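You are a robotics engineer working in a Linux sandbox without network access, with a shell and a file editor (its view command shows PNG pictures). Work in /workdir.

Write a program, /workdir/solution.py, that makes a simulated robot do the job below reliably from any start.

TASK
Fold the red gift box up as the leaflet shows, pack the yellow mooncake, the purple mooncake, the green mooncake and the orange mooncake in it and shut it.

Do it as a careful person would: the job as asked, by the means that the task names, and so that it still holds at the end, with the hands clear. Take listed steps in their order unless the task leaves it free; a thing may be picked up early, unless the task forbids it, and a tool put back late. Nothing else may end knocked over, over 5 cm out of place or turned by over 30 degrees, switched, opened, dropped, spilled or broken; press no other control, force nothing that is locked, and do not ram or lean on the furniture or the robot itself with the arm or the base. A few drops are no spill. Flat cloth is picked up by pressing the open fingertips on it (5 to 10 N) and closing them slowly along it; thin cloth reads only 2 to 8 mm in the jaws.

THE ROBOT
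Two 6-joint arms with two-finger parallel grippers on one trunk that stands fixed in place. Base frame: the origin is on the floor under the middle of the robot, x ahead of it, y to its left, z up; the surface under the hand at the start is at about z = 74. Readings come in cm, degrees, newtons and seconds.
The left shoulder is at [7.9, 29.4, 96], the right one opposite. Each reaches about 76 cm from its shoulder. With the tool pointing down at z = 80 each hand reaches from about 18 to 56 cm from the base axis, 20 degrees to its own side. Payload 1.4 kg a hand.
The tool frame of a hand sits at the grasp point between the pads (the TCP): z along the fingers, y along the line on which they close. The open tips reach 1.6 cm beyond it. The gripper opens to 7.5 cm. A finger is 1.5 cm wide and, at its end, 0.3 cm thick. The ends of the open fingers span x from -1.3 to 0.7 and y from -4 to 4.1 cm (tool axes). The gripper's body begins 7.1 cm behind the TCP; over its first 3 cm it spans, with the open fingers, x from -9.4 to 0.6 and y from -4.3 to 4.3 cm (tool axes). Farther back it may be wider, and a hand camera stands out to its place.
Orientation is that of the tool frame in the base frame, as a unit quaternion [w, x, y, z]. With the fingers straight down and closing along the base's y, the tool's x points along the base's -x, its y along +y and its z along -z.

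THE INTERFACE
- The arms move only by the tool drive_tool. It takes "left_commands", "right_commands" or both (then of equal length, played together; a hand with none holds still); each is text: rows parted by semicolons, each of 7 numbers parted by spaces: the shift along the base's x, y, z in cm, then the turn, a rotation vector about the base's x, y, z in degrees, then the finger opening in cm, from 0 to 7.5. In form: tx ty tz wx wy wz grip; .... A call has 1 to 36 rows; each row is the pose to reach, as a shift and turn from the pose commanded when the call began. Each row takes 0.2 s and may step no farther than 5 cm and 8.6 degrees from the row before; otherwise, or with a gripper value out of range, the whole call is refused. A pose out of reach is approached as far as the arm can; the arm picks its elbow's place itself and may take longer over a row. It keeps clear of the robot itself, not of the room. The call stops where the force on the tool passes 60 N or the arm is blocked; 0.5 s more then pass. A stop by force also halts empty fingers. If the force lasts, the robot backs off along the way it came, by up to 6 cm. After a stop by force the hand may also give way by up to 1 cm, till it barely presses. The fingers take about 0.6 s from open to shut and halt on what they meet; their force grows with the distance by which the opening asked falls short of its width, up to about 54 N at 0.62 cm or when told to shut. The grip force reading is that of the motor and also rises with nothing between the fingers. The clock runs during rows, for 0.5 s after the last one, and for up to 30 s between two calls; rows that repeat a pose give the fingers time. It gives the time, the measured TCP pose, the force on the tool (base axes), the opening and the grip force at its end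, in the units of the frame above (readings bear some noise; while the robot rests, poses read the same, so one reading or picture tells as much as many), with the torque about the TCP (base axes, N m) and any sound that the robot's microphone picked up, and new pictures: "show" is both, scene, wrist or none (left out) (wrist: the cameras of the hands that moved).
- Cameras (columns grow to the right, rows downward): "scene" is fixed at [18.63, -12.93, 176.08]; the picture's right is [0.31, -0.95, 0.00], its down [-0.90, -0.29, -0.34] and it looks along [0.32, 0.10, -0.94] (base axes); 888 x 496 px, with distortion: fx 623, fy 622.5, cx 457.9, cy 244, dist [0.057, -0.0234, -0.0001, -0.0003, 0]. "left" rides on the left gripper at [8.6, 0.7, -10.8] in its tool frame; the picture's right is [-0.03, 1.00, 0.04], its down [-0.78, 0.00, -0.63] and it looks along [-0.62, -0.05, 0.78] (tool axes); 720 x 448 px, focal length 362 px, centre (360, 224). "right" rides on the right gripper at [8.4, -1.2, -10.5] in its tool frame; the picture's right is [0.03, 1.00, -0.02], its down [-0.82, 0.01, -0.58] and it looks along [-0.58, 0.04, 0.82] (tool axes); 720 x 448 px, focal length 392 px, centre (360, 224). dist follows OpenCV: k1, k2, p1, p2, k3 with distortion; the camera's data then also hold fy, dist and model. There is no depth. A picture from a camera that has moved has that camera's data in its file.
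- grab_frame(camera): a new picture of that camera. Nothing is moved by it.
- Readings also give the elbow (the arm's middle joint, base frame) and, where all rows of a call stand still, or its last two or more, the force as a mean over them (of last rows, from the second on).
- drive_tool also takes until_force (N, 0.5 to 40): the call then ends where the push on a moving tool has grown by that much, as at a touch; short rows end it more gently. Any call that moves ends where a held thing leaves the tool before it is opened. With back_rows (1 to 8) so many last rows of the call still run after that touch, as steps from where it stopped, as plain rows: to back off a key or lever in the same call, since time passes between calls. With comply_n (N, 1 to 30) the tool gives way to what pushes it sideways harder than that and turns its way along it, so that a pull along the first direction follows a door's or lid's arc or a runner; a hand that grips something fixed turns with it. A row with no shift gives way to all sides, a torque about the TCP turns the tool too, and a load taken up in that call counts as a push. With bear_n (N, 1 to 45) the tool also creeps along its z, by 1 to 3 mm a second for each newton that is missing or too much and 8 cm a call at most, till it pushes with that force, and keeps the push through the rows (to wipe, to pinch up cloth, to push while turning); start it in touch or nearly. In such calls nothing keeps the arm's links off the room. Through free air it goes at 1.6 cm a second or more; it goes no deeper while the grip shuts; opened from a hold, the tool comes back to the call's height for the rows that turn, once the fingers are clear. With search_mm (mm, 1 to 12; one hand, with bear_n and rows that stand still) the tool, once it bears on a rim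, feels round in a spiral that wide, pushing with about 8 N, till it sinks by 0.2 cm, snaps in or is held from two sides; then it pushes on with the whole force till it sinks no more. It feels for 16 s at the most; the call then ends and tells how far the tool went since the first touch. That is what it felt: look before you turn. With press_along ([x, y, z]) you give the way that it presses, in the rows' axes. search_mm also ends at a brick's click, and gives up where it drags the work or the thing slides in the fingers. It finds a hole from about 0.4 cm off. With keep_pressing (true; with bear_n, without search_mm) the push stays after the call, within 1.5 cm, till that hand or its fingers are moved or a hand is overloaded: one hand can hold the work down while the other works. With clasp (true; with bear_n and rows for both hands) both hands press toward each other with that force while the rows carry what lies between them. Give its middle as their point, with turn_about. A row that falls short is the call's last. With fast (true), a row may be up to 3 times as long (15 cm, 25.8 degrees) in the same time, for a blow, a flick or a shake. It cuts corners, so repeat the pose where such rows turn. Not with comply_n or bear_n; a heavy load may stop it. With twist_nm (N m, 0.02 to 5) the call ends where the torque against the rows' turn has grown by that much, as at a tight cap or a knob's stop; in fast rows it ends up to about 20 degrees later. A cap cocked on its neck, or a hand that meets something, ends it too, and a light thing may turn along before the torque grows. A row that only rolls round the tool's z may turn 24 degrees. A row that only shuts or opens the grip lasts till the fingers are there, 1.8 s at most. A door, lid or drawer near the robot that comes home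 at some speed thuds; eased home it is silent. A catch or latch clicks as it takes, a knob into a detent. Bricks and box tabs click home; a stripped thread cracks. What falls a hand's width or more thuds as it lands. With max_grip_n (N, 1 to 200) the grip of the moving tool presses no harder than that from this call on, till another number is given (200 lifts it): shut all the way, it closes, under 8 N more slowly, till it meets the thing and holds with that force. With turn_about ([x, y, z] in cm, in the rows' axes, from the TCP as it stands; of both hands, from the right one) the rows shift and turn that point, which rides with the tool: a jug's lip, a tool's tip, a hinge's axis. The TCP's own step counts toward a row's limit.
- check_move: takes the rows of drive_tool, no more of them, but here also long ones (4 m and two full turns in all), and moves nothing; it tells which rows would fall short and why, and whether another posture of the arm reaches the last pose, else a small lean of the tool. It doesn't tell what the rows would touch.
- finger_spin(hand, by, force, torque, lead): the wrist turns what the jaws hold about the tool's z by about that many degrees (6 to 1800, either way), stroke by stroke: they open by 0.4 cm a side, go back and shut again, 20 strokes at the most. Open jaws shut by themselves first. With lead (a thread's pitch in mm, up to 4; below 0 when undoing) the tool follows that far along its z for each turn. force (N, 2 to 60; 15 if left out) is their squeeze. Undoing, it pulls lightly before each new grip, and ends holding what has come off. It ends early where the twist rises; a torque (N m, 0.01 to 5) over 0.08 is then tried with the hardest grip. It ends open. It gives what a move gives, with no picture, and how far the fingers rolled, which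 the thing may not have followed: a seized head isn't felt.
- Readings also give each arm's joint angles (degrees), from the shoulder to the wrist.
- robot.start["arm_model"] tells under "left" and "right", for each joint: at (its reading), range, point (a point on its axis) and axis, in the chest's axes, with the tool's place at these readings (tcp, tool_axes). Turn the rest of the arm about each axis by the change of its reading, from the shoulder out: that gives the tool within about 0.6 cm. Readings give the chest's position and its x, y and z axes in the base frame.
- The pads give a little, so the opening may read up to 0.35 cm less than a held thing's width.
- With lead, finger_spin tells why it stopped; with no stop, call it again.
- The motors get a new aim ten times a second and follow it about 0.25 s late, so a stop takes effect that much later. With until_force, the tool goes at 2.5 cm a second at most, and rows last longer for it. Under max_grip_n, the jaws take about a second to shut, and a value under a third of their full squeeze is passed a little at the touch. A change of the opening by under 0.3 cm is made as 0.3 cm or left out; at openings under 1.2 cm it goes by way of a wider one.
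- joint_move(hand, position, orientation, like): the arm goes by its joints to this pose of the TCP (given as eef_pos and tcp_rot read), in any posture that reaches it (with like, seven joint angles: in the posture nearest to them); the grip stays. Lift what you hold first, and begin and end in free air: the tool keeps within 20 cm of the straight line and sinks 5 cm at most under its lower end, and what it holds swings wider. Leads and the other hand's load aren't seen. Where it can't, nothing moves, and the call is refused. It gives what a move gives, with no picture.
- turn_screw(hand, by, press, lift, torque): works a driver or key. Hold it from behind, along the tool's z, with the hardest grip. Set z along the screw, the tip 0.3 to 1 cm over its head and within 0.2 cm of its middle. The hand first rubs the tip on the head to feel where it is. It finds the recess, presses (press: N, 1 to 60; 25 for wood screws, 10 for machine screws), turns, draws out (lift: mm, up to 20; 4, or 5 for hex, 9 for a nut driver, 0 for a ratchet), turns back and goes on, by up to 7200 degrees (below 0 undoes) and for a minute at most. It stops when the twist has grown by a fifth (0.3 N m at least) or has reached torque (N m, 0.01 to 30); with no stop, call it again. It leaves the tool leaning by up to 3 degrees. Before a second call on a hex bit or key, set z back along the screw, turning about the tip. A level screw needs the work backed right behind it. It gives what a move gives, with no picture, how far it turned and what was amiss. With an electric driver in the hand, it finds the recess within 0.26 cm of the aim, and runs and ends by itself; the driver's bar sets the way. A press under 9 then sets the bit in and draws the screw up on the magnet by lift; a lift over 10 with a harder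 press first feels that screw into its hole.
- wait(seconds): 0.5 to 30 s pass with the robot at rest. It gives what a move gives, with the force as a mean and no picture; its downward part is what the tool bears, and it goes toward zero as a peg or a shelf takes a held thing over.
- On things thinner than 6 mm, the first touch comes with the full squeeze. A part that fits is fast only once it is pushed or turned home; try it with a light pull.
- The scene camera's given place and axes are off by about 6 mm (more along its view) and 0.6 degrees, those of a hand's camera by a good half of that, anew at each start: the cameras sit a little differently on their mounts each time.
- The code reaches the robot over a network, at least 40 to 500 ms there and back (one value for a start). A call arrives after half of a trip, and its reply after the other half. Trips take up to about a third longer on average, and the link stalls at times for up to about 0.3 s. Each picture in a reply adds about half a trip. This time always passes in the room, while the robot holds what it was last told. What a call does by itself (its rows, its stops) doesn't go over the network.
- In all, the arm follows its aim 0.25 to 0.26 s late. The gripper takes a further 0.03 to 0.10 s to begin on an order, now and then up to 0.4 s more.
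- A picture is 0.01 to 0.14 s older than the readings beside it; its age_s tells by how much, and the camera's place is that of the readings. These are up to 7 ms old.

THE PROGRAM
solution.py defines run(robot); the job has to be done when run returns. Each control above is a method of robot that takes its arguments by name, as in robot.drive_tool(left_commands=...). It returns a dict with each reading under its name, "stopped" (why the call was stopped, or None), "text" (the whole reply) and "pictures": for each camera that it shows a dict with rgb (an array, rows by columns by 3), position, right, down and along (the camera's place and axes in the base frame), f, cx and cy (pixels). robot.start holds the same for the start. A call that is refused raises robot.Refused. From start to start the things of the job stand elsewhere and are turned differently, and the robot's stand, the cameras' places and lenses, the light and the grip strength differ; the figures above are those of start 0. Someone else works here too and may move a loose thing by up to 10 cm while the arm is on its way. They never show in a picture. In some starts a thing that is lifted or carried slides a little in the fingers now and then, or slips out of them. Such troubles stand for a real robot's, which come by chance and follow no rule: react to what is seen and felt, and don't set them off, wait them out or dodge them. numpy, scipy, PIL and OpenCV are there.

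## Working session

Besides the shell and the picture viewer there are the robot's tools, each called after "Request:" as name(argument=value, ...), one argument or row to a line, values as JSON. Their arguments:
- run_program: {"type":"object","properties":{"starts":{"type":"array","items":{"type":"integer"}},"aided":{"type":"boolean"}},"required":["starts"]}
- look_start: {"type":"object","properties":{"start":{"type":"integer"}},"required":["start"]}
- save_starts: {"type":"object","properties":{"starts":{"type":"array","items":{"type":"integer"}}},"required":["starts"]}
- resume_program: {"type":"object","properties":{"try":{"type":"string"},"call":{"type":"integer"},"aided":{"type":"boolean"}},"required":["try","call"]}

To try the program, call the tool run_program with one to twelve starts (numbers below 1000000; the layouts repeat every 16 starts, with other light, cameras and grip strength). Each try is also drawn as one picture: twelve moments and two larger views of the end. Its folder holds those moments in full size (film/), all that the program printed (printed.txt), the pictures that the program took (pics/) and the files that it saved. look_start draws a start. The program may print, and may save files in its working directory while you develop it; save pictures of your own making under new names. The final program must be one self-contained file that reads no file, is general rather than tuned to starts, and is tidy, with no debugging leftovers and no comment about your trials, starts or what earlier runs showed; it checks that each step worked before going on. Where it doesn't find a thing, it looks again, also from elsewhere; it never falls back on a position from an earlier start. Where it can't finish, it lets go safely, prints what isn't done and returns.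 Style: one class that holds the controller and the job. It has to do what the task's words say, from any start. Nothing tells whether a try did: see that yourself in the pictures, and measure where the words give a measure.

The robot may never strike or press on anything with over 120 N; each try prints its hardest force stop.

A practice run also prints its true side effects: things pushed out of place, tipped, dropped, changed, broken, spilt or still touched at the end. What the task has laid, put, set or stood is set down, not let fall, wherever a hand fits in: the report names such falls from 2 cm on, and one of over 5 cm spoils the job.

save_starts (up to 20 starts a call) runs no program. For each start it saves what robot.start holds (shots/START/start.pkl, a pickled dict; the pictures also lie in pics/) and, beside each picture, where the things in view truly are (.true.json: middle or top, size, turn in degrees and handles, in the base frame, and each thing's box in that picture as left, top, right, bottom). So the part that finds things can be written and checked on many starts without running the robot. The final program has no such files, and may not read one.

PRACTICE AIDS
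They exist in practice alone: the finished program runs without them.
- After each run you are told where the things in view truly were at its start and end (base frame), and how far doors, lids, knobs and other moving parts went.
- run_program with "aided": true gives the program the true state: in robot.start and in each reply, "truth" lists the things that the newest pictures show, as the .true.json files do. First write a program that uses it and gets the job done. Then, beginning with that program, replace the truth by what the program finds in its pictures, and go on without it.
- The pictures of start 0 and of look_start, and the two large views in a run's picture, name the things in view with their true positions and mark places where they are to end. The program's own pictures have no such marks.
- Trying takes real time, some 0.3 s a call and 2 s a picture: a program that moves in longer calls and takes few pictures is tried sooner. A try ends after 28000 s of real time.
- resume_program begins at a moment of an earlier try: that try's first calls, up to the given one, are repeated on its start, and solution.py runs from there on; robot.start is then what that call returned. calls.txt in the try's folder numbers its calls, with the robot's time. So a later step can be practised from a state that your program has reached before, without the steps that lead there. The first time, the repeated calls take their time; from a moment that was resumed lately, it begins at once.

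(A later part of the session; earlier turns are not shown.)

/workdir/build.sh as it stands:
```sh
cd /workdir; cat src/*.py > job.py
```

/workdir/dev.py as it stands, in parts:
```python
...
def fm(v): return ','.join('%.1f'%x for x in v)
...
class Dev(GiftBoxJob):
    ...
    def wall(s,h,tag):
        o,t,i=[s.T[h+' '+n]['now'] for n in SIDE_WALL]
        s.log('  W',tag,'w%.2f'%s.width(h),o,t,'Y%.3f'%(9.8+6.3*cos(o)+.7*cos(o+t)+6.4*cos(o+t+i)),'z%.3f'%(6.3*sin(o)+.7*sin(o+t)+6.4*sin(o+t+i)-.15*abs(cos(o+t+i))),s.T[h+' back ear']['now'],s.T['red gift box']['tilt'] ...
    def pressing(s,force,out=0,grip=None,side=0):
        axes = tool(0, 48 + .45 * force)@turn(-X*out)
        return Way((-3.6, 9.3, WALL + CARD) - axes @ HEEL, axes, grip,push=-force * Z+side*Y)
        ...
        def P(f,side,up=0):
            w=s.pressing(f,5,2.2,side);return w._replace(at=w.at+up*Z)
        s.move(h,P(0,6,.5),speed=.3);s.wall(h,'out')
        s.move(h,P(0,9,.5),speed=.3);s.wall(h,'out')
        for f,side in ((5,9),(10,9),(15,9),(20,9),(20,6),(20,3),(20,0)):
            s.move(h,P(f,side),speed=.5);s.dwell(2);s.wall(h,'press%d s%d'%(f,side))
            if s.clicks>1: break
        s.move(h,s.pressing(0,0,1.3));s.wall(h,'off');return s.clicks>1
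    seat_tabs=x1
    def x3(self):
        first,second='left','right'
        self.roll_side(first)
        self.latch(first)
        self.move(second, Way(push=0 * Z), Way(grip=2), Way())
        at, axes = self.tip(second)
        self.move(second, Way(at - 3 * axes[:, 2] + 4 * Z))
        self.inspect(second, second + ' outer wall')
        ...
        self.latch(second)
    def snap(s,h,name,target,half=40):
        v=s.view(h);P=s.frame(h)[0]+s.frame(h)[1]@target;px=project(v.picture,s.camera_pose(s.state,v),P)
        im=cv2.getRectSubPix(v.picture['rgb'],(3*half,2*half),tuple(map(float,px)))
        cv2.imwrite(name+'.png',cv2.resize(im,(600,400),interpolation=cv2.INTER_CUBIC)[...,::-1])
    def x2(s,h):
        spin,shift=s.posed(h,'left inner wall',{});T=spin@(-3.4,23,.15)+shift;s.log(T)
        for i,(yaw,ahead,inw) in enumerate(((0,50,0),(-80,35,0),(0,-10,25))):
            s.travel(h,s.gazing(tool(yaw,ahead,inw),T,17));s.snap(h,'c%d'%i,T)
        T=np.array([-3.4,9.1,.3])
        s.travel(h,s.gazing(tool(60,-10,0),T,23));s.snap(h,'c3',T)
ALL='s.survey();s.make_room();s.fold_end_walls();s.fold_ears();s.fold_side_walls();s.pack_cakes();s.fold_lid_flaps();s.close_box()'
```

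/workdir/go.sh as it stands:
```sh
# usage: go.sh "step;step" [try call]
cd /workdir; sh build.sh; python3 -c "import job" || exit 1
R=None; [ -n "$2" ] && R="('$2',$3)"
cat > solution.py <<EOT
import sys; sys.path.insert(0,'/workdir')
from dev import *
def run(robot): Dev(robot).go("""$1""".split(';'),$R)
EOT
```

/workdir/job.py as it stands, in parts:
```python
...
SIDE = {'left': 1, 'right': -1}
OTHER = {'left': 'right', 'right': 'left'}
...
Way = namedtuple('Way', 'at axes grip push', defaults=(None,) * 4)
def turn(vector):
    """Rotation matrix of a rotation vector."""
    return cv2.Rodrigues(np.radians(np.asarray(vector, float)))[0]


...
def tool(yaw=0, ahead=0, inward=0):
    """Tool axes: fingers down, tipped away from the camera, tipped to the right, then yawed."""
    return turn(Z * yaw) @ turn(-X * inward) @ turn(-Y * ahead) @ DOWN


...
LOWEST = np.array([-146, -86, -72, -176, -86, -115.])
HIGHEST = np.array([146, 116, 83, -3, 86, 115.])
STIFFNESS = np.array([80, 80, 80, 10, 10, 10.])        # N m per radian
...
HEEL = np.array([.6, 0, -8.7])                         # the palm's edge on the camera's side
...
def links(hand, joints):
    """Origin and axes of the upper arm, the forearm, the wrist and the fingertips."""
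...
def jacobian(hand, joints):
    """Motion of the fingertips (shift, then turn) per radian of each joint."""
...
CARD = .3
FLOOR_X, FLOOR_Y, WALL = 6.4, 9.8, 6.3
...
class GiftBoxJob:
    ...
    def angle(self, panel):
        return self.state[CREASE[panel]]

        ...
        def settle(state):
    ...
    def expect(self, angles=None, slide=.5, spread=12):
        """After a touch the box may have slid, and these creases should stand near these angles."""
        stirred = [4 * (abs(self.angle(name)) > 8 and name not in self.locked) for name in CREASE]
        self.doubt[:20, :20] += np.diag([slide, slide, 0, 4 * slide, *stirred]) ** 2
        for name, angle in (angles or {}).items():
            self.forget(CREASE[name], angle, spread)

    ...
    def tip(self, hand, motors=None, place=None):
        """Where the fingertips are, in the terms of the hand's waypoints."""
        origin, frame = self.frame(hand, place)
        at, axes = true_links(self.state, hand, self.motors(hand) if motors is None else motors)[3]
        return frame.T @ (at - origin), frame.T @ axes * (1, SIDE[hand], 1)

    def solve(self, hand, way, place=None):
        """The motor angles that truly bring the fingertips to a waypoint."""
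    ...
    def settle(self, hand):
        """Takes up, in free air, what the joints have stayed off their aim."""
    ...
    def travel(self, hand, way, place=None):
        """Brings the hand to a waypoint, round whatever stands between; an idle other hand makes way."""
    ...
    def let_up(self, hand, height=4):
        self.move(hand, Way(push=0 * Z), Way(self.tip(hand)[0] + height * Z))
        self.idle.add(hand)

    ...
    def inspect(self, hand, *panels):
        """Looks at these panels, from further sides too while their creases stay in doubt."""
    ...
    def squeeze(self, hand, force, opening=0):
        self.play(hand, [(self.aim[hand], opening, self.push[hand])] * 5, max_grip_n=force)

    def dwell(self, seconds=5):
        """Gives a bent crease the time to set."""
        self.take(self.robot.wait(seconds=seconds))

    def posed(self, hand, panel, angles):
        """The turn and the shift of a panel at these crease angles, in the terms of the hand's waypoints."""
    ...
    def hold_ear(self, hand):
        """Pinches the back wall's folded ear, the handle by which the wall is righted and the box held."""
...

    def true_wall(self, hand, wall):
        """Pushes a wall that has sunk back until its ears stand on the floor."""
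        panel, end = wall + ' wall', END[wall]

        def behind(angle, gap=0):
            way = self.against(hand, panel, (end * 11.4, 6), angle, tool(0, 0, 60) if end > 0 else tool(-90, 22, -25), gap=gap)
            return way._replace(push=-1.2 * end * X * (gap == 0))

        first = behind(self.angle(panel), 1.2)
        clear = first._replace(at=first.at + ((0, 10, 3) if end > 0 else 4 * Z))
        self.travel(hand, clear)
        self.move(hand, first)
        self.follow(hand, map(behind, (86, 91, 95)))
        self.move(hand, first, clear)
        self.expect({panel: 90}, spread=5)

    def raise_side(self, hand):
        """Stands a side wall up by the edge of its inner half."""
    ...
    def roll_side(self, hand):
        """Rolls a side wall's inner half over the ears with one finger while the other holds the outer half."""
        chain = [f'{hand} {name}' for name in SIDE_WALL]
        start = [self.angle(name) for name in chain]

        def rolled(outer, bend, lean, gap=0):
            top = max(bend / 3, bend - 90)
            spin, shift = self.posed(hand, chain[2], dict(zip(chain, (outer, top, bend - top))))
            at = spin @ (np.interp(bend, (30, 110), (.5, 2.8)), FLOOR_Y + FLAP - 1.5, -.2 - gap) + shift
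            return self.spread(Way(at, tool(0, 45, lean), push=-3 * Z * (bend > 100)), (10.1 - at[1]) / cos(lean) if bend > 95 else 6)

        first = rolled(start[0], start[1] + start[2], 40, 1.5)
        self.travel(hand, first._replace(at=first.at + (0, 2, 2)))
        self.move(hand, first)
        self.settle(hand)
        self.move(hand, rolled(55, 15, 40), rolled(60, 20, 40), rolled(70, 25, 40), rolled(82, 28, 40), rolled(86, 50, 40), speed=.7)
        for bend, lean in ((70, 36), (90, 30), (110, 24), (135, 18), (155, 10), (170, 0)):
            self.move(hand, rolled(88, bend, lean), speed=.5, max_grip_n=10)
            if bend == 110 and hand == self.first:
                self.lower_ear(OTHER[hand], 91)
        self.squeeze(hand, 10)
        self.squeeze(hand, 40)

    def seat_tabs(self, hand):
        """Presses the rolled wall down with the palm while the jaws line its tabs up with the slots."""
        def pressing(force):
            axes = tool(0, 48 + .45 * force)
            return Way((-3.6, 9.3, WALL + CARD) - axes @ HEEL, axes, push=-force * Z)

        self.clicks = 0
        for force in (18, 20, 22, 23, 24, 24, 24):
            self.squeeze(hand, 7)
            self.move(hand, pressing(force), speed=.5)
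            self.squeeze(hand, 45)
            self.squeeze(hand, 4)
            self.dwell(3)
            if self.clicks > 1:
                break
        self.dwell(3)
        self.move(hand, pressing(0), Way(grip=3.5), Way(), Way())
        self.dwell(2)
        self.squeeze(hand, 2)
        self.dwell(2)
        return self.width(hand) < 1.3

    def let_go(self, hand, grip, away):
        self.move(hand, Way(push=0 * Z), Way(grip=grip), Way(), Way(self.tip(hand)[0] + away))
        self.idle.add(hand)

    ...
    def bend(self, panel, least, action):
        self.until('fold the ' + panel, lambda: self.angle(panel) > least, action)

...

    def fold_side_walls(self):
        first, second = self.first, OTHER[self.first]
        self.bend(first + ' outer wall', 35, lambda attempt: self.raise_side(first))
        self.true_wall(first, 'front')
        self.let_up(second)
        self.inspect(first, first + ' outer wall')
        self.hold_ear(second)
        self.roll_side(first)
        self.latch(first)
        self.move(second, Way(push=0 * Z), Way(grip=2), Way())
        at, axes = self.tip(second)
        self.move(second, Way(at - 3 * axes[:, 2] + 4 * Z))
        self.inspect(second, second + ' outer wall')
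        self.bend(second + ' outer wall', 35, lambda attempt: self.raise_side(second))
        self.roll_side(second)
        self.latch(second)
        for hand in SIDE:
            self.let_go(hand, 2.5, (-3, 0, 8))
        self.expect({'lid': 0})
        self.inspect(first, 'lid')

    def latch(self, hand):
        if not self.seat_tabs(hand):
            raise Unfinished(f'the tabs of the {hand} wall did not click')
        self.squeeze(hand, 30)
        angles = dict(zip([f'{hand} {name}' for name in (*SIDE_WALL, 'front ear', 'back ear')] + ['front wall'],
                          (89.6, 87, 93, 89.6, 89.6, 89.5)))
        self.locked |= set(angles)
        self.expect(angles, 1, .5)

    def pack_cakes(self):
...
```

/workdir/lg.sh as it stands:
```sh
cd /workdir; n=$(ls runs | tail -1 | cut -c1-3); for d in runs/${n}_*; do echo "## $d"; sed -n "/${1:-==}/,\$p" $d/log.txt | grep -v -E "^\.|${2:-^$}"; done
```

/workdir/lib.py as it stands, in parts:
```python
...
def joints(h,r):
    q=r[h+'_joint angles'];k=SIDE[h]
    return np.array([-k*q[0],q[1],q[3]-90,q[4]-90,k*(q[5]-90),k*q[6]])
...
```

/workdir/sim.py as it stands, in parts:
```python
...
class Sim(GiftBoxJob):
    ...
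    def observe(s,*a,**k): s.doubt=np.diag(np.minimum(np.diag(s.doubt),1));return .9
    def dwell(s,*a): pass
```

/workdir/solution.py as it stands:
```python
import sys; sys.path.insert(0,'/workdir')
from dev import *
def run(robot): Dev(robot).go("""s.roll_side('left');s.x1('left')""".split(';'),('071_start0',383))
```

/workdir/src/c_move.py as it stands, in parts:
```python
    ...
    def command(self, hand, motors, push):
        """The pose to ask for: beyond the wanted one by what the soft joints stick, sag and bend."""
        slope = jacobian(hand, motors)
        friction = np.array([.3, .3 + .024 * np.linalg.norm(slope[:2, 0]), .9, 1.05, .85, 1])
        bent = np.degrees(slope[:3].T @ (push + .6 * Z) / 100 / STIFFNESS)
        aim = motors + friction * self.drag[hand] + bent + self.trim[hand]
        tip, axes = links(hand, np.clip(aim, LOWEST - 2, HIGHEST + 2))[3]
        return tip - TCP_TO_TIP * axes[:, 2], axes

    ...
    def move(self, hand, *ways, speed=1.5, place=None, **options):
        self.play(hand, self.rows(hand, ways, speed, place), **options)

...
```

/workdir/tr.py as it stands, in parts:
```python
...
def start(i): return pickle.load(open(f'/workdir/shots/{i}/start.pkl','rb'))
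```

```bash
cd /workdir && cat > t17.py <<'E'
from job import *
import sys
np.set_printoptions(suppress=True,linewidth=220,precision=1)
for l in open(sys.argv[1]+'/joints.txt'):
    w=l.split()
    if int(w[0])<int(sys.argv[2]) or w[2]!=sys.argv[3]: continue
    h=w[2];v=np.array(w[3:],float);aim,mot,drag,push=v[:6],v[6:12],v[12:18],v[18:]
    J=jacobian(h,aim);fr=np.array([.3,.3+.024*np.linalg.norm(J[:2,0]),.9,1.05,.85,1])
    cmd=aim+fr*drag+np.degrees(J[:3].T@(push+.6*Z)/100/STIFFNESS);c2=np.clip(cmd,LOWEST-2,HIGHEST+2)
    tau=np.radians(c2-mot)*STIFFNESS*100;W=np.linalg.solve(jacobian(h,mot).T,tau);ax=links(h,mot)[3][1]
    print(w[0],'mot',mot,'err',c2-mot,'F',W[:3],'M',W[3:],'ahead %.0f'%np.degrees(np.arccos(-ax[2,2])))
E
python3 t17.py runs/082_start0 405 left; python3 t17.py runs/075_start0 400 left;python3 t17.py runs/082_start0 404 right
```

```text
405 mot [ -28.8   38.1   28.2 -111.6   21.    10.5] err [ 1.8  2.1  0.8 -0.   6.6 -1. ] F [ 3.7  3.6 -9.3] M [  22.9 -133.6   19.2] ahead 49
406 mot [ -28.8   38.2   28.2 -111.8   22.    10.5] err [ 2.8  2.2  1.1  1.4  8.6 -1.8] F [ 4.1  7.  -8.8] M [  10.4 -119.5    4. ] ahead 49
407 mot [ -29.    38.3   29.4 -114.4   22.5   10.1] err [ 2.8  4.6  2.6  3.6  7.7 -2.6] F [  3.3   8.4 -18.5] M [  -6.1 -265.4  -40.5] ahead 51
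409 mot [ -29.2   38.5   30.9 -117.9   22.9    9.7] err [ 2.9  6.1  3.7  8.   6.8 -2.5] F [  2.5   8.9 -23.2] M [ -11.5 -292.   -45.3] ahead 52
411 mot [ -29.4   39.2   32.8 -121.6   23.3    9.2] err [ 2.9  7.2  4.3 13.   6.  -2.4] F [  3.    8.5 -26.1] M [   1.6 -247.8  -29.7] ahead 53
413 mot [ -29.5   39.6   34.2 -125.    23.3    9. ] err [ 2.8  8.8  5.4 17.9  5.6 -2.6] F [  2.1   8.5 -30.9] M [   8.3 -275.5  -25.6] ahead 55
415 mot [ -29.6   39.6   34.2 -125.2   23.2    9. ] err [ 1.9  8.6  5.1 17.   2.6 -1.8] F [  1.8   5.6 -30.8] M [   6.2 -267.8  -24.9] ahead 55
417 mot [ -29.8   39.6   34.2 -125.3   23.1    9. ] err [ 1.   8.5  4.8 16.2 -0.3 -1.1] F [  1.6   3.2 -30.8] M [  -1.4 -260.2  -29.3] ahead 55
419 mot [ -30.    39.6   34.3 -125.6   22.7    8.9] err [ 0.2  8.4  4.4 15.5 -3.  -0.2] F [  1.9   0.2 -30.7] M [  -1.4 -238.7  -20.7] ahead 55
421 mot [ -27.5   38.2   29.2 -115.4   15.4    9.7] err [ 0.2 -0.2 -1.4  0.6 -1.4  0.8] F [ 8.5 -3.8  1.3] M [ 53.  218.   36.9] ahead 50
400 mot [ -27.9   37.3   26.6 -107.    15.2   10.4] err [-0.2  2.  -0.2  2.  -0.5 -0.7] F [ 7.7 -4.6 -7.2] M [86.2 96.8 34.4] ahead 45
401 mot [ -27.9   37.4   26.4 -106.8   15.2   10.4] err [-0.2  1.9  0.   1.8 -0.5 -0.7] F [ 6.2 -3.7 -7. ] M [68.5 63.  24.3] ahead 45
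402 mot [ -28.5   38.7   34.5 -123.7   17.     9.1] err [-0.1  8.3  4.4 11.7 -2.  -1.5] F [  1.    0.4 -32.7] M [ -36.7 -349.   -46.1] ahead 53
404 mot [ -28.6   38.7   34.8 -124.1   16.9    9.1] err [-0.1 10.   6.  13.7 -2.  -1.8] F [ -3.5   3.  -39.2] M [ -86.6 -519.6  -80.6] ahead 53
406 mot [ -28.7   38.8   35.2 -124.8   16.8    9.2] err [-0.1 11.6  7.5 16.3 -2.  -2.3] F [ -7.    5.  -45.5] M [-123.7 -660.4 -107.1] ahead 53
408 mot [ -28.5   37.3   36.1 -127.4   17.8    9.4] err [-0.3  1.3  0.8 -1.7  0.9 -1. ] F [-2.2  0.3 -7.1] M [ -11.6 -212.9  -13.6] ahead 56
404 mot [ 33.3  41.8  15.4 -83.4  14.   45.8] err [-0.1  9.9  5.9 12.8 -1.6 -0.9] F [ -0.7  -0.6 -32.2] M [ 55.4 -56.2  -1.5] ahead 29
```

```bash
cd /workdir && grep -n "self.trim" src/*.py | head; sed -n '/^class GiftBoxJob/,/def take/p' src/b_see.py
```

```text
src/b_see.py:22:        self.trim = {hand: np.zeros(6) for hand in SIDE}
src/c_move.py:64:        aim = motors + friction * self.drag[hand] + bent + self.trim[hand]
src/c_move.py:112:            self.trim[hand] += np.clip(miss, -1, 1) * np.where(drag * self.drag[hand] > .6, .6, -.4)
src/c_move.py:198:        self.trim[hand] = np.zeros(6)
class GiftBoxJob:
    """The controller of both arms and the job that they do."""

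    def __init__(self, robot):
        self.robot = robot
        self.reading = robot.start
        self.state = np.zeros(len(FIRST_SPREAD))
        self.doubt = np.diag(FIRST_SPREAD ** 2)
        self.commanded = {hand: self.read_tcp(hand) for hand in SIDE}
        self.aim = {hand: self.motors(hand) for hand in SIDE}
        self.grip = dict.fromkeys(SIDE, 7.5)
        self.push = {hand: np.zeros(3) for hand in SIDE}
        self.drag = {hand: np.zeros(6) for hand in SIDE}
        self.trim = {hand: np.zeros(6) for hand in SIDE}
        self.adrift = set()
        self.idle = set(SIDE)
        self.red_level = {}
        self.leaflet = None
        self.table_front = None
        self.cake_size = 5.5
        self.cakes = {}
        self.carried = {}
        self.first = 'left'
        self.clicks = 0
        self.locked = set()

    # ------------------------------------------------------------------------ readings

    def take(self, reading):
```

```bash
cd /workdir && python3 - <<'E'
def rep(f,a,b):
    s=open(f).read();assert s.count(a)==1,(f,a,s.count(a));open(f,'w').write(s.replace(a,b))
rep('src/b_see.py',"        self.drag = {","        self.contact = {hand: np.zeros(3) for hand in SIDE}     # where on the hand the push acts\n        self.drag = {")
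rep('src/c_move.py',"        bent = np.degrees(slope[:3].T @ (push + .6 * Z) / 100 / STIFFNESS)\n",
"        arm = links(hand, motors)[3][1] @ self.contact[hand]\n        bent = np.degrees(slope.T @ np.r_[push + .6 * Z, np.cross(arm, push)] / 100 / STIFFNESS)\n")
s=open('dev.py').read()
a=s.index("    def pressing(");b=s.index("    seat_tabs=x1")
s=s[:a]+'''    def pressing(s,force,grip=None):
        axes = tool(0, 46)
        return Way((-3.4, 9.4, WALL + CARD) - axes @ HEEL, axes, grip,push=-force * Z)
    def x1(s,h):
        s.clicks=0;s.contact[h]=HEEL
        s.squeeze(h,4)
        for f in (15,20,25,30,35):
            s.move(h,s.pressing(f),speed=.5);s.dwell(2);s.wall(h,'press%d'%f)
            if s.clicks>1: break
        s.squeeze(h,4,1.3);s.wall(h,'open')
        s.move(h,s.pressing(0,1.3));s.wall(h,'off');s.contact[h]=0*Z;return s.clicks>1
'''+s[b:]
open('dev.py','w').write(s)
E
cat > ed.py <<'E'
def rep(f,a,b):
    f=f if '.' in f else 'src/'+{'a':'a_head','b':'b_see','c':'c_move','d':'d_job','e':'e_cake','f':'f_main'}[f]+'.py'
    s=open(f).read();assert s.count(a)==1,(f,a,s.count(a));open(f,'w').write(s.replace(a,b))
def fn(f,name,b):
    import re
    f=f if '.' in f else 'src/'+{'a':'a_head','b':'b_see','c':'c_move','d':'d_job','e':'e_cake','f':'f_main'}[f]+'.py'
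    s=open(f).read();m=re.search(r'^    def %s\(.*?\n(?=\n*(    def |    @|    # ---|\S|\Z))'%name,s,re.S|re.M);assert m,name
    open(f,'w').write(s[:m.start()]+b.strip('\n')+'\n'*bool(b)+s[m.end()+(not b):])
E
sh go.sh "s.x3()" 071_start0 383
```

```text
(no output)
```

Request:
resume_program(
  try="071_start0",
  call=383,
  aided=true,
)

```text
start 0: the program ran to its end; ended at 716 s after 30 calls; force stops 0; side effects: moon box right back ear is still touched; moon box left side is still touched; moon box left inner is still touched; moon box left roll is still touched; picture: runs/083_start0/film.png
truly, at the start (base frame, cm): red gift box middle [41.1, 4.8, 74.2], turned -88.0 degrees; yellow mooncake middle [48.2, 31.4, 75.2], turned -49.0 degrees; red gift box inside top [41.5, 4.8, 74.3], turned -88.0 degrees; purple mooncake middle [59.1, -26.0, 75.2], turned -62.0 degrees; green mooncake middle [50.6, 41.9, 75.2], turned 158.0 degrees; orange mooncake middle [30.7, -20.9, 75.2], turned 83.0 degrees; red gift box right front ear middle [32.0, -7.8, 74.2], turned to -0.0 degrees (shut 90.0, open 0.0); red gift box front wall middle [31.6, 4.5, 74.2], turned to 0.0 degrees (shut 90.0, open 0.0); red gift box left front ear middle [31.3, 16.9, 74.2], turned to -0.0 degrees (shut 90.0, open 0.0); red gift box left wall top middle [40.6, 21.3, 74.2], turned to 0.0 degrees (shut 90.0, open 0.0); red gift box left outer wall middle [40.7, 17.8, 74.2], turned to 0.0 degrees (shut 90.0, open 0.0); red gift box left inner wall middle [40.5, 24.7, 74.2], turned to 0.0 degrees (shut 90.0, open 0.0); red gift box right outer wall middle [41.5, -8.2, 74.2], turned to 0.0 degrees (shut 90.0, open 0.0); red gift box right wall top middle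 [41.6, -11.7, 74.2], turned to 0.0 degrees (shut 90.0, open 0.0); red gift box right inner wall middle [41.7, -15.1, 74.2], turned to 0.0 degrees (shut 90.0, open 0.0); red gift box left back ear middle [50.1, 17.4, 74.2], turned to 0.0 degrees (shut 90.0, open 0.0)
truly, at the end (base frame, cm): red gift box middle [46.1, 2.5, 74.2], turned -100.0 degrees; yellow mooncake middle [40.6, 49.4, 75.2], turned -60.0 degrees; red gift box inside top [46.5, 2.5, 74.3], turned -100.0 degrees; purple mooncake middle [45.5, -42.8, 75.2], turned -109.0 degrees; green mooncake middle [50.6, 41.9, 75.2], turned 158.0 degrees; orange mooncake middle [55.0, -33.6, 75.2], turned -5.0 degrees; red gift box left back ear middle [51.3, 11.3, 77.1], turned to 89.6 degrees (shut 90.0, open 0.0); red gift box left outer wall middle [47.9, 12.2, 77.4], turned to 89.7 degrees (shut 90.0, open 0.0); red gift box left inner wall middle [47.8, 11.4, 77.6], turned to 106.7 degrees (shut 90.0, open 0.0); red gift box right back ear middle [47.8, -7.6, 77.1], turned to 86.9 degrees (shut 90.0, open 0.0); red gift box right front ear middle [41.0, -6.3, 77.1], turned to 86.8 degrees (shut 90.0, open 0.0); red gift box right outer wall middle [43.8, -10.3, 74.2], turned to 0.1 degrees (shut 90.0, open 0.0); red gift box left front ear middle [44.4, 12.5, 77.1], turned to 89.6 degrees (shut 90.0, open 0.0); red gift box right wall top middle [43.2, -13.7, 74.2], turned to 0.7 degrees (shut 90.0, open 0.0); red gift box right lid wing middle [50.3, -9.5, 86.9], turned to 0.4 degrees (shut 90.0, open 0.0); red gift box back wall middle [52.4, 1.4, 77.4], turned to 91.4 degrees (shut 90.0, open 0.0)
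truly, parts that move: red gift box right front ear turns from 90 (shut) to 0 (open) degrees: -0 at the start, -0 to 86.9 on the way, 86.8 at the end; red gift box front wall turns from 90 (shut) to 0 (open) degrees: 0 at the start, 0 to 92.1 on the way, 92.1 at the end; red gift box left front ear turns from 90 (shut) to 0 (open) degrees: -0 at the start, -0 to 90.1 on the way, 89.6 at the end; red gift box left wall top turns from 90 (shut) to 0 (open) degrees: 0 at the start, 0 to 70 on the way, 69.5 at the end; red gift box left outer wall turns from 90 (shut) to 0 (open) degrees: 0 at the start, 0 to 90.6 on the way, 89.7 at the end; red gift box left inner wall turns from 90 (shut) to 0 (open) degrees: 0 at the start, 0 to 140.5 on the way, 106.7 at the end; red gift box right outer wall turns from 90 (shut) to 0 (open) degrees: 0 at the start, 0 to 0.1 on the way, 0.1 at the end; red gift box right wall top turns from 90 (shut) to 0 (open) degrees: 0 at the start, 0 to 0.7 on the way, 0.7 at the end
```

```bash
cd /workdir && sh lg.sh "== s.x3" | grep -E " W |!!|EXC| x1 " | cut -c1-130 | head -50; python3 t17.py runs/083_start0 401 left | head -6 | cut -c42-
```

```text
 402 x1 l 2.8,9.7,1.3 e -0.5,0.3,0.3 w1.0   lwt=57
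  W press15 w0.96 90.4 59.7 Y9.105 z0.248 90.0 0 
 404 x1 l 2.5,9.7,0.8 e -0.7,0.3,-0.2 w0.9   liw=119 lwt=60
  W press20 w0.86 90.4 60.6 Y9.144 z0.239 90.0 0 
 406 x1 l 2.3,9.7,0.5 e -1.0,0.3,-0.5 w0.9   
  W press25 w0.86 90.4 60.7 Y9.143 z0.238 89.9 0 
 408 x1 l 2.0,9.8,0.2 e -1.3,0.4,-0.7 w0.9   
  W press30 w0.86 90.4 61.0 Y9.141 z0.235 89.9 0 
 410 x1 l 1.9,9.7,0.1 e -1.4,0.3,-0.9 w0.9   
  W press35 w0.86 90.4 61.5 Y9.150 z0.229 89.9 0 
  W open w1.35 89.7 70.0 Y8.697 z0.150 89.6 0 
 413 x1 l 3.2,9.6,1.6 e -0.1,0.2,0.6 w1.3   
  W off w1.33 89.7 69.5 Y8.721 z0.154 89.6 0 
EXC Unfinished('the tabs of the left wall did not click') [('x3', 96), ('latch', 1606)]
.2   10.5] err [-0.3  1.9  0.   2.1 -0.5 -0.8] F [ 6.1 -4.1 -6.8] M [77.  68.8 27.9] ahead 45
.1   10.2] err [ 0.3  7.4  2.9  8.  -2.7 -1. ] F [  8.7  -2.1 -27.5] M [  9.4 -81.6 -21.1] ahead 46
.    10.1] err [ 0.3  8.5  3.9 12.3 -3.3 -0.8] F [  7.2  -1.5 -30. ] M [  8.3 -62.8 -19.8] ahead 45
.8   10.2] err [ 0.3 10.   4.7 16.6 -3.8 -0.9] F [  8.3  -2.2 -34.3] M [ 29.8 -19.1  -8.8] ahead 44
.7   10.2] err [ 0.3 11.6  5.6 20.5 -4.5 -0.8] F [  8.3  -2.3 -39.1] M [36.8 -8.6 -4.9] ahead 44
.7   10.2] err [ 0.4 13.1  6.7 24.6 -5.2 -0.8] F [  8.1  -1.8 -43.8] M [33.3 -2.4 -7.2] ahead 44
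```

```bash
cd /workdir && python3 - <<'E'
from ed import *
rep('dev.py',"        s.squeeze(h,4)\n        for f in (15,20","        s.move(h,s.pressing(8),speed=.5);s.squeeze(h,4,1.3);s.move(h,s.pressing(0),speed=.5);s.wall(h,'set');s.squeeze(h,4);s.dwell(3);s.wall(h,'sq')\n        for f in (15,20")
rep('t17.py',"np.degrees(J[:3].T@(push+.6*Z)/100/STIFFNESS)","np.degrees(J.T@np.r_[push+.6*Z,np.cross(links(h,aim)[3][1]@HEEL,push)]/100/STIFFNESS)")
E
sh go.sh "s.x3()" 071_start0 383
```

```text
(no output)
```

Request:
resume_program(
  try="071_start0",
  call=383,
  aided=true,
)

```text
start 0: the program ran to its end; ended at 723 s after 34 calls; force stops 0; side effects: moon box right back ear is still touched; moon box left side is still touched; moon box left inner is still touched; moon box left roll is still touched; picture: runs/084_start0/film.png
truly, at the start (base frame, cm): red gift box middle [41.1, 4.8, 74.2], turned -88.0 degrees; yellow mooncake middle [48.2, 31.4, 75.2], turned -49.0 degrees; red gift box inside top [41.5, 4.8, 74.3], turned -88.0 degrees; purple mooncake middle [59.1, -26.0, 75.2], turned -62.0 degrees; green mooncake middle [50.6, 41.9, 75.2], turned 158.0 degrees; orange mooncake middle [30.7, -20.9, 75.2], turned 83.0 degrees; red gift box right front ear middle [32.0, -7.8, 74.2], turned to -0.0 degrees (shut 90.0, open 0.0); red gift box front wall middle [31.6, 4.5, 74.2], turned to 0.0 degrees (shut 90.0, open 0.0); red gift box left front ear middle [31.3, 16.9, 74.2], turned to -0.0 degrees (shut 90.0, open 0.0); red gift box left wall top middle [40.6, 21.3, 74.2], turned to 0.0 degrees (shut 90.0, open 0.0); red gift box left outer wall middle [40.7, 17.8, 74.2], turned to 0.0 degrees (shut 90.0, open 0.0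); red gift box left inner wall middle [40.5, 24.7, 74.2], turned to 0.0 degrees (shut 90.0, open 0.0); red gift box right outer wall middle [41.5, -8.2, 74.2], turned to 0.0 degrees (shut 90.0, open 0.0); red gift box right wall top middle [41.6, -11.7, 74.2], turned to 0.0 degrees (shut 90.0, open 0.0); red gift box right inner wall middle [41.7, -15.1, 74.2], turned to 0.0 degrees (shut 90.0, open 0.0); red gift box left back ear middle [50.1, 17.4, 74.2], turned to 0.0 degrees (shut 90.0, open 0.0)
truly, at the end (base frame, cm): red gift box middle [46.4, 2.4, 74.2], turned -102.0 degrees; yellow mooncake middle [40.6, 49.4, 75.2], turned -60.0 degrees; red gift box inside top [46.8, 2.3, 74.3], turned -102.0 degrees; purple mooncake middle [45.5, -42.8, 75.2], turned -109.0 degrees; green mooncake middle [50.6, 41.9, 75.2], turned 158.0 degrees; orange mooncake middle [55.0, -33.6, 75.2], turned -5.0 degrees; red gift box left back ear middle [51.8, 11.0, 77.1], turned to 89.6 degrees (shut 90.0, open 0.0); red gift box left outer wall middle [48.5, 12.1, 77.4], turned to 89.8 degrees (shut 90.0, open 0.0); red gift box left inner wall middle [48.3, 11.3, 77.6], turned to 107.2 degrees (shut 90.0, open 0.0); red gift box right back ear middle [47.8, -7.8, 77.1], turned to 85.8 degrees (shut 90.0, open 0.0); red gift box right front ear middle [41.1, -6.3, 77.1], turned to 86.8 degrees (shut 90.0, open 0.0); red gift box right outer wall middle [43.8, -10.3, 74.2], turned to 0.1 degrees (shut 90.0, open 0.0); red gift box left front ear middle [45.0, 12.4, 77.1], turned to 89.6 degrees (shut 90.0, open 0.0); red gift box right wall top middle [43.0, -13.7, 74.2], turned to 0.7 degrees (shut 90.0, open 0.0); red gift box right lid wing middle [50.3, -9.7, 86.9],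 turned to 0.4 degrees (shut 90.0, open 0.0); red gift box back wall middle [52.6, 1.1, 77.4], turned to 91.4 degrees (shut 90.0, open 0.0)
truly, parts that move: red gift box right front ear turns from 90 (shut) to 0 (open) degrees: -0 at the start, -0 to 86.9 on the way, 86.8 at the end; red gift box front wall turns from 90 (shut) to 0 (open) degrees: 0 at the start, 0 to 92.1 on the way, 92.1 at the end; red gift box left front ear turns from 90 (shut) to 0 (open) degrees: -0 at the start, -0 to 90.1 on the way, 89.6 at the end; red gift box left wall top turns from 90 (shut) to 0 (open) degrees: 0 at the start, 0 to 69.8 on the way, 69.6 at the end; red gift box left outer wall turns from 90 (shut) to 0 (open) degrees: 0 at the start, 0 to 90.6 on the way, 89.8 at the end; red gift box left inner wall turns from 90 (shut) to 0 (open) degrees: 0 at the start, 0 to 140.3 on the way, 107.2 at the end; red gift box right outer wall turns from 90 (shut) to 0 (open) degrees: 0 at the start, 0 to 0.1 on the way, 0.1 at the end; red gift box right wall top turns from 90 (shut) to 0 (open) degrees: 0 at the start, 0 to 0.7 on the way, 0.7 at the end
```

```bash
cd /workdir && sh lg.sh "== s.x3" | grep -E " W |!!|EXC| x1 " | cut -c1-130 | head -50; python3 t17.py runs/084_start0 403 left | head -8 | cut -c42-
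```

```text
 401 x1 l 3.4,9.6,1.6 e 0.2,0.2,0.7 w0.9   box(46.4 2.4 74.2 -12 t0) rbe=86 liw=122 lwt=57
 403 x1 l 3.8,9.5,1.7 e 0.6,0.1,0.7 w1.3   
  W set w1.27 90.4 62.8 Y8.774 z0.217 90.0 0 
  W sq w0.86 90.4 63.1 Y9.141 z0.212 89.9 0 
 406 x1 l 3.7,9.4,1.5 e 0.4,0.0,0.5 w0.9   
  W press15 w0.86 90.4 63.1 Y9.152 z0.212 89.9 0 
 408 x1 l 3.5,9.5,1.3 e 0.3,0.1,0.3 w0.9   
  W press20 w0.86 90.4 63.2 Y9.151 z0.211 89.9 0 
 410 x1 l 3.0,9.6,0.5 e -0.3,0.2,-0.5 w0.9   
  W press25 w0.86 90.4 63.3 Y9.151 z0.210 89.9 0 
 412 x1 l 2.9,9.6,0.4 e -0.4,0.2,-0.6 w0.9   
  W press30 w0.86 90.4 63.6 Y9.149 z0.206 89.9 0 
 414 x1 l 2.8,9.6,0.3 e -0.5,0.2,-0.7 w0.9   
  W press35 w0.86 90.3 64.1 Y9.147 z0.202 89.9 0 
  W open w1.27 89.8 69.8 Y8.775 z0.147 89.6 0 
 417 x1 l 4.0,9.5,1.7 e 0.7,0.1,0.7 w1.3   
  W off w1.27 89.8 69.6 Y8.787 z0.149 89.6 0 
EXC Unfinished('the tabs of the left wall did not click') [('x3', 96), ('latch', 1606)]
.7    9.1] err [ 0.1  1.8  0.1 -2.1 -0.  -0.1] F [ 4.5 -1.4 -8.7] M [ -3.7 -79.2  -1.6] ahead 48
.7    8.9] err [ 0.   1.8  0.1 -2.1 -0.   0.1] F [ 4.3 -1.8 -8.7] M [ -0. -81.   5.] ahead 48
.5    9.1] err [ 0.1  5.9  2.6  5.  -0.7  0.1] F [  3.9  -1.2 -22.8] M [ -17.3 -183.2   -1.3] ahead 47
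.4    9.1] err [ 0.1  7.3  3.4  7.3 -0.9  0.2] F [  4.2  -1.4 -27.4] M [ -16.2 -205.     2.1] ahead 47
.3    9.2] err [ 0.1  8.   3.9  9.5 -1.1  0.2] F [  3.5  -1.  -29.7] M [ -13.8 -203.7    1.7] ahead 46
.2    9.2] err [ 0.1  9.4  4.8 11.8 -1.3  0.2] F [  3.   -0.9 -34.3] M [ -18.9 -237.8    1.5] ahead 46
.1    9.2] err [ 0.1 10.7  5.6 14.1 -1.5  0.3] F [  2.6  -0.7 -38.9] M [ -24.2 -271.6    1.3] ahead 45
.4    9.5] err [ 0.4 10.6  5.6 14.4 -1.8 -0. ] F [  2.9   0.5 -38.3] M [ -41.  -257.2  -17.1] ahead 46
```

```bash
cd /workdir && python3 - <<'E'
from ed import *
rep('b',"# where on the hand the push acts","# where the hand bears its downward push")
rep('c',"np.cross(arm, push)]","np.cross(arm, push * Z)]")
s=open('dev.py').read()
a=s.index("    def pressing(");b=s.index("    def x3(")
s=s[:a]+'''    def dwell(s,*a):
        super().dwell(*a);f=sys._getframe(1)
        if f.f_code.co_name=='seat_tabs' and s.T: s.wall(f.f_locals['hand'],fm(s.push[f.f_locals['hand']]))
'''+s[b:]
open('dev.py','w').write(s)
fn('d','seat_tabs','''
    def seat_tabs(self, hand):
        """Presses the rolled wall down with the palm while the inner finger alone holds its tabs over the slots."""
        axes = tool(0, 47) @ turn(-X * 5)
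        bearing_down = Way((-3.4, 9.4, WALL + 2 * CARD) - axes @ HEEL, axes, 2.2)
        self.clicks, self.contact[hand] = 0, HEEL
        self.move(OTHER[hand], Way(push=-17 * Z))
        for outward in (8, 10, 7, 12):
            for force in (3, 12, 22, 30, 37):
                if not self.clicks:
                    self.move(hand, bearing_down._replace(push=outward * Y - force * Z), speed=.4)
                    self.dwell(1.5)
        self.move(hand, Way(push=-15 * Z), Way(push=0 * Z))
        self.contact[hand] = np.zeros(3)
        self.move(OTHER[hand], Way(push=0 * Z))
        return self.clicks > 0
''')
E
sh go.sh "s.x3()" 071_start0 383
```

```text
(no output)
```

Request:
resume_program(
  try="071_start0",
  call=383,
  aided=true,
)

```text
start 0: the program ran to its end; ended at 771 s after 60 calls; force stops 0; side effects: moon box right back ear is still touched; moon box left inner is still touched; moon box left roll is still touched; picture: runs/085_start0/film.png
truly, at the start (base frame, cm): red gift box middle [41.1, 4.8, 74.2], turned -88.0 degrees; yellow mooncake middle [48.2, 31.4, 75.2], turned -49.0 degrees; red gift box inside top [41.5, 4.8, 74.3], turned -88.0 degrees; purple mooncake middle [59.1, -26.0, 75.2], turned -62.0 degrees; green mooncake middle [50.6, 41.9, 75.2], turned 158.0 degrees; orange mooncake middle [30.7, -20.9, 75.2], turned 83.0 degrees; red gift box right front ear middle [32.0, -7.8, 74.2], turned to -0.0 degrees (shut 90.0, open 0.0); red gift box front wall middle [31.6, 4.5, 74.2], turned to 0.0 degrees (shut 90.0, open 0.0); red gift box left front ear middle [31.3, 16.9, 74.2], turned to -0.0 degrees (shut 90.0, open 0.0); red gift box left wall top middle [40.6, 21.3, 74.2], turned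 to 0.0 degrees (shut 90.0, open 0.0); red gift box left outer wall middle [40.7, 17.8, 74.2], turned to 0.0 degrees (shut 90.0, open 0.0); red gift box left inner wall middle [40.5, 24.7, 74.2], turned to 0.0 degrees (shut 90.0, open 0.0); red gift box right outer wall middle [41.5, -8.2, 74.2], turned to 0.0 degrees (shut 90.0, open 0.0); red gift box right wall top middle [41.6, -11.7, 74.2], turned to 0.0 degrees (shut 90.0, open 0.0); red gift box right inner wall middle [41.7, -15.1, 74.2], turned to 0.0 degrees (shut 90.0, open 0.0); red gift box left back ear middle [50.1, 17.4, 74.2], turned to 0.0 degrees (shut 90.0, open 0.0)
truly, at the end (base frame, cm): red gift box middle [46.2, 2.7, 74.2], turned -101.0 degrees; yellow mooncake middle [40.6, 49.4, 75.2], turned -60.0 degrees; red gift box inside top [46.6, 2.6, 74.3], turned -101.0 degrees; purple mooncake middle [45.5, -42.8, 75.2], turned -109.0 degrees; green mooncake middle [50.6, 41.9, 75.2], turned 158.0 degrees; orange mooncake middle [55.0, -33.6, 75.2], turned -5.0 degrees; red gift box left back ear middle [51.3, 11.4, 77.1], turned to 89.6 degrees (shut 90.0, open 0.0); red gift box right back ear middle [47.8, -7.4, 77.1], turned to 86.7 degrees (shut 90.0, open 0.0); red gift box left outer wall middle [48.0, 12.3, 77.4], turned to 89.9 degrees (shut 90.0, open 0.0); red gift box left inner wall middle [47.8, 11.5, 77.7], turned to 110.1 degrees (shut 90.0, open 0.0); red gift box right front ear middle [41.0, -6.2, 77.1], turned to 86.8 degrees (shut 90.0, open 0.0); red gift box right outer wall middle [43.8, -10.1, 74.2], turned to 0.1 degrees (shut 90.0, open 0.0); red gift box left front ear middle [44.5, 12.7, 77.1], turned to 89.6 degrees (shut 90.0, open 0.0); red gift box right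 wall top middle [43.2, -13.5, 74.2], turned to 0.7 degrees (shut 90.0, open 0.0); red gift box right lid wing middle [50.3, -9.3, 86.9], turned to 0.4 degrees (shut 90.0, open 0.0); red gift box back wall middle [52.4, 1.5, 77.4], turned to 91.4 degrees (shut 90.0, open 0.0)
truly, parts that move: red gift box right front ear turns from 90 (shut) to 0 (open) degrees: -0 at the start, -0 to 86.9 on the way, 86.8 at the end; red gift box front wall turns from 90 (shut) to 0 (open) degrees: 0 at the start, 0 to 92.1 on the way, 92.1 at the end; red gift box left front ear turns from 90 (shut) to 0 (open) degrees: -0 at the start, -0 to 90.1 on the way, 89.6 at the end; red gift box left wall top turns from 90 (shut) to 0 (open) degrees: 0 at the start, 0 to 70 on the way, 65.9 at the end; red gift box left outer wall turns from 90 (shut) to 0 (open) degrees: 0 at the start, 0 to 90.6 on the way, 89.9 at the end; red gift box left inner wall turns from 90 (shut) to 0 (open) degrees: 0 at the start, 0 to 140.2 on the way, 110.1 at the end; red gift box right outer wall turns from 90 (shut) to 0 (open) degrees: 0 at the start, 0 to 0.1 on the way, 0.1 at the end; red gift box right wall top turns from 90 (shut) to 0 (open) degrees: 0 at the start, 0 to 0.7 on the way, 0.7 at the end
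```

```bash
cd /workdir && sh lg.sh "== s.x3" | grep -E " W |!!|EXC| seat_|box" | cut -c1-130 | head -50
```

```text
 401 seat_tabs r 2.0,9.7,2.4 e -0.5,0.2,-0.3 w0.2   liw=123 lwt=57
 402 seat_tabs l 2.8,10.7,1.5 e -0.5,0.6,0.1 w2.2   
  W 1.4,7.9,-3.0 w2.21 90.5 57.6 Y9.095 z0.269 90.0 0 
 404 seat_tabs l 2.8,10.8,1.4 e -0.5,0.6,-0.1 w2.2   liw=120 lwt=59
  W 1.4,7.9,-12.0 w2.24 90.4 61.0 Y9.141 z0.235 90.0 0 
 406 seat_tabs l 2.4,10.9,0.6 e -1.0,0.7,-0.8 w2.2   liw=116 lwt=64
  W 1.4,7.9,-22.0 w2.21 90.0 68.1 Y9.151 z0.161 89.6 0 
 408 seat_tabs l 2.1,10.8,0.3 e -1.3,0.7,-1.1 w2.2   liw=111 lwt=69
  W 1.4,7.9,-30.0 w2.24 90.0 69.4 Y9.145 z0.146 89.6 0 
 410 seat_tabs l 1.9,10.9,0.1 e -1.4,0.7,-1.3 w2.2   
  W 1.4,7.9,-37.0 w2.24 89.9 69.9 Y9.143 z0.141 89.6 0 
 412 seat_tabs l 3.0,10.9,1.5 e -0.3,0.8,0.1 w2.2   
  W 1.8,9.8,-3.0 w2.24 90.0 68.9 Y9.147 z0.152 89.6 0 
 414 seat_tabs l 2.9,10.9,1.3 e -0.5,0.7,-0.1 w2.3   
  W 1.8,9.8,-12.0 w2.26 90.0 68.8 Y9.147 z0.153 89.6 0 
 416 seat_tabs l 2.3,11.0,0.6 e -1.1,0.8,-0.9 w2.3   
  W 1.8,9.8,-22.0 w2.26 90.0 69.1 Y9.146 z0.150 89.6 0 
 418 seat_tabs l 2.0,11.0,0.2 e -1.3,0.8,-1.2 w2.3   
  W 1.8,9.8,-30.0 w2.26 90.0 69.5 Y9.144 z0.145 89.6 0 
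 420 seat_tabs l 2.0,10.9,0.1 e -1.4,0.8,-1.3 w2.3   
  W 1.8,9.8,-37.0 w2.26 89.9 70.0 Y9.154 z0.141 89.6 0 
 422 seat_tabs l 3.1,10.8,1.5 e -0.3,0.7,0.1 w2.3   
  W 1.2,6.9,-3.0 w2.26 90.0 68.9 Y9.147 z0.152 89.6 0 
 424 seat_tabs l 3.0,10.7,1.4 e -0.4,0.6,-0.0 w2.3   
  W 1.2,6.9,-12.0 w2.26 90.0 68.8 Y9.147 z0.153 89.6 0 
 426 seat_tabs l 2.4,10.9,0.7 e -1.0,0.7,-0.8 w2.3   
  W 1.2,6.9,-22.0 w2.26 90.0 69.1 Y9.146 z0.150 89.6 0 
 428 seat_tabs l 2.2,10.9,0.3 e -1.2,0.7,-1.1 w2.3   
  W 1.2,6.9,-30.0 w2.26 90.0 69.5 Y9.144 z0.145 89.6 0 
 430 seat_tabs l 2.0,10.8,0.2 e -1.3,0.7,-1.3 w2.3   
  W 1.2,6.9,-37.0 w2.26 89.9 69.9 Y9.143 z0.141 89.6 0 
 432 seat_tabs l 3.1,11.1,1.5 e -0.3,0.9,0.1 w2.3   
  W 2.1,11.8,-3.0 w2.26 90.0 68.8 Y9.147 z0.153 89.6 0 
 434 seat_tabs l 2.9,11.0,1.3 e -0.4,0.8,-0.1 w2.3   
  W 2.1,11.8,-12.0 w2.26 90.0 68.7 Y9.148 z0.154 89.6 0 
 436 seat_tabs l 2.3,11.2,0.5 e -1.1,1.0,-0.9 w2.3   
  W 2.1,11.8,-22.0 w2.26 90.0 69.0 Y9.146 z0.151 89.6 0 
 438 seat_tabs l 2.1,11.1,0.2 e -1.2,1.0,-1.2 w2.3   
  W 2.1,11.8,-30.0 w2.29 90.0 69.6 Y9.155 z0.144 89.6 0 
 440 seat_tabs l 2.0,11.0,0.1 e -1.3,0.9,-1.3 w2.3   
  W 2.1,11.8,-37.0 w2.29 89.9 70.0 Y9.154 z0.141 89.6 0 
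 442 seat_tabs l 3.7,10.2,1.8 e 0.4,0.0,0.4 w2.2   
 443 seat_tabs r 2.5,9.5,2.9 e 0.0,-0.0,0.2 w0.2   lwt=66
EXC Unfinished('the tabs of the left wall did not click') [('x3', 87), ('latch', 1600)]
```

```bash
cd /workdir && python3 - <<'E'
from ed import *
fn('d','true_wall','''
    def hold_front(self, hand):
        """Pinches the front wall and holds it a little short of upright."""
        def astride(angle, grip):
            spin, shift = self.posed(hand, 'front wall', {'front wall': angle})
            return Way(spin @ (-FLOOR_X - 4, 4.5, CARD / 2) + shift, tool(-90, 25, angle - 90), grip)

        way = astride(self.angle('front wall'), 3.5)
        self.travel(hand, way._replace(at=way.at + 4.5 * Z))
        self.move(hand, way, speed=1)
        self.settle(hand)
        self.move(hand, astride(84, 1.5), speed=.5)
        self.squeeze(hand, 50)
        self.expect({'front wall': 84}, 1, 3)

    def release_ear(self, hand):
        self.move(hand, Way(push=0 * Z), Way(grip=2), Way())
        at, axes = self.tip(hand)
        self.move(hand, Way(at - 3 * axes[:, 2] + 4 * Z))
''')
fn('f','fold_side_walls','''
    def fold_side_walls(self):
        first, second = self.first, OTHER[self.first]
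        self.bend(first + ' outer wall', 35, lambda attempt: self.raise_side(first))
        if self.angle('front wall') < 78:
            self.hold_front(first)
            self.let_go(first, 3.5, 5 * Z)
        self.let_up(second)
        self.inspect(first, first + ' outer wall')
        self.hold_ear(second)
        self.roll_sides()

    def roll_sides(self):
        first, second = self.first, OTHER[self.first]
        self.roll_side(first)
        self.release_ear(second)
        self.expect({'back wall': 83}, 1, 3)
        self.inspect(second, 'front wall')
        self.hold_front(second)
        self.latch(first)
        self.let_go(second, 3, 5 * Z)
        self.inspect(second, second + ' outer wall')
        self.bend(second + ' outer wall', 35, lambda attempt: self.raise_side(second))
        self.roll_side(second)
        self.latch(second)
        for hand in SIDE:
            self.let_go(hand, 2.5, (-3, 0, 8))
        self.expect({'lid': 0})
        self.inspect(first, 'lid')
''')
rep('d',"        self.squeeze(hand, 10)\n        self.squeeze(hand, 40)\n","        self.squeeze(hand, 10)\n        self.squeeze(hand, 40)\n        self.expect(dict(zip(chain, (90, 58, 122))), 1, 2)\n")
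s=open('dev.py').read()
a=s.index("    def x3(");b=s.index("    def snap(")
s=s[:a]+s[b:]
a=s.index("    def x2(");b=s.index("ALL=")
s=s[:a]+s[b:]
open('dev.py','w').write(s)
E
sh go.sh "s.roll_sides()" 071_start0 383
```

```text
(no output)
```

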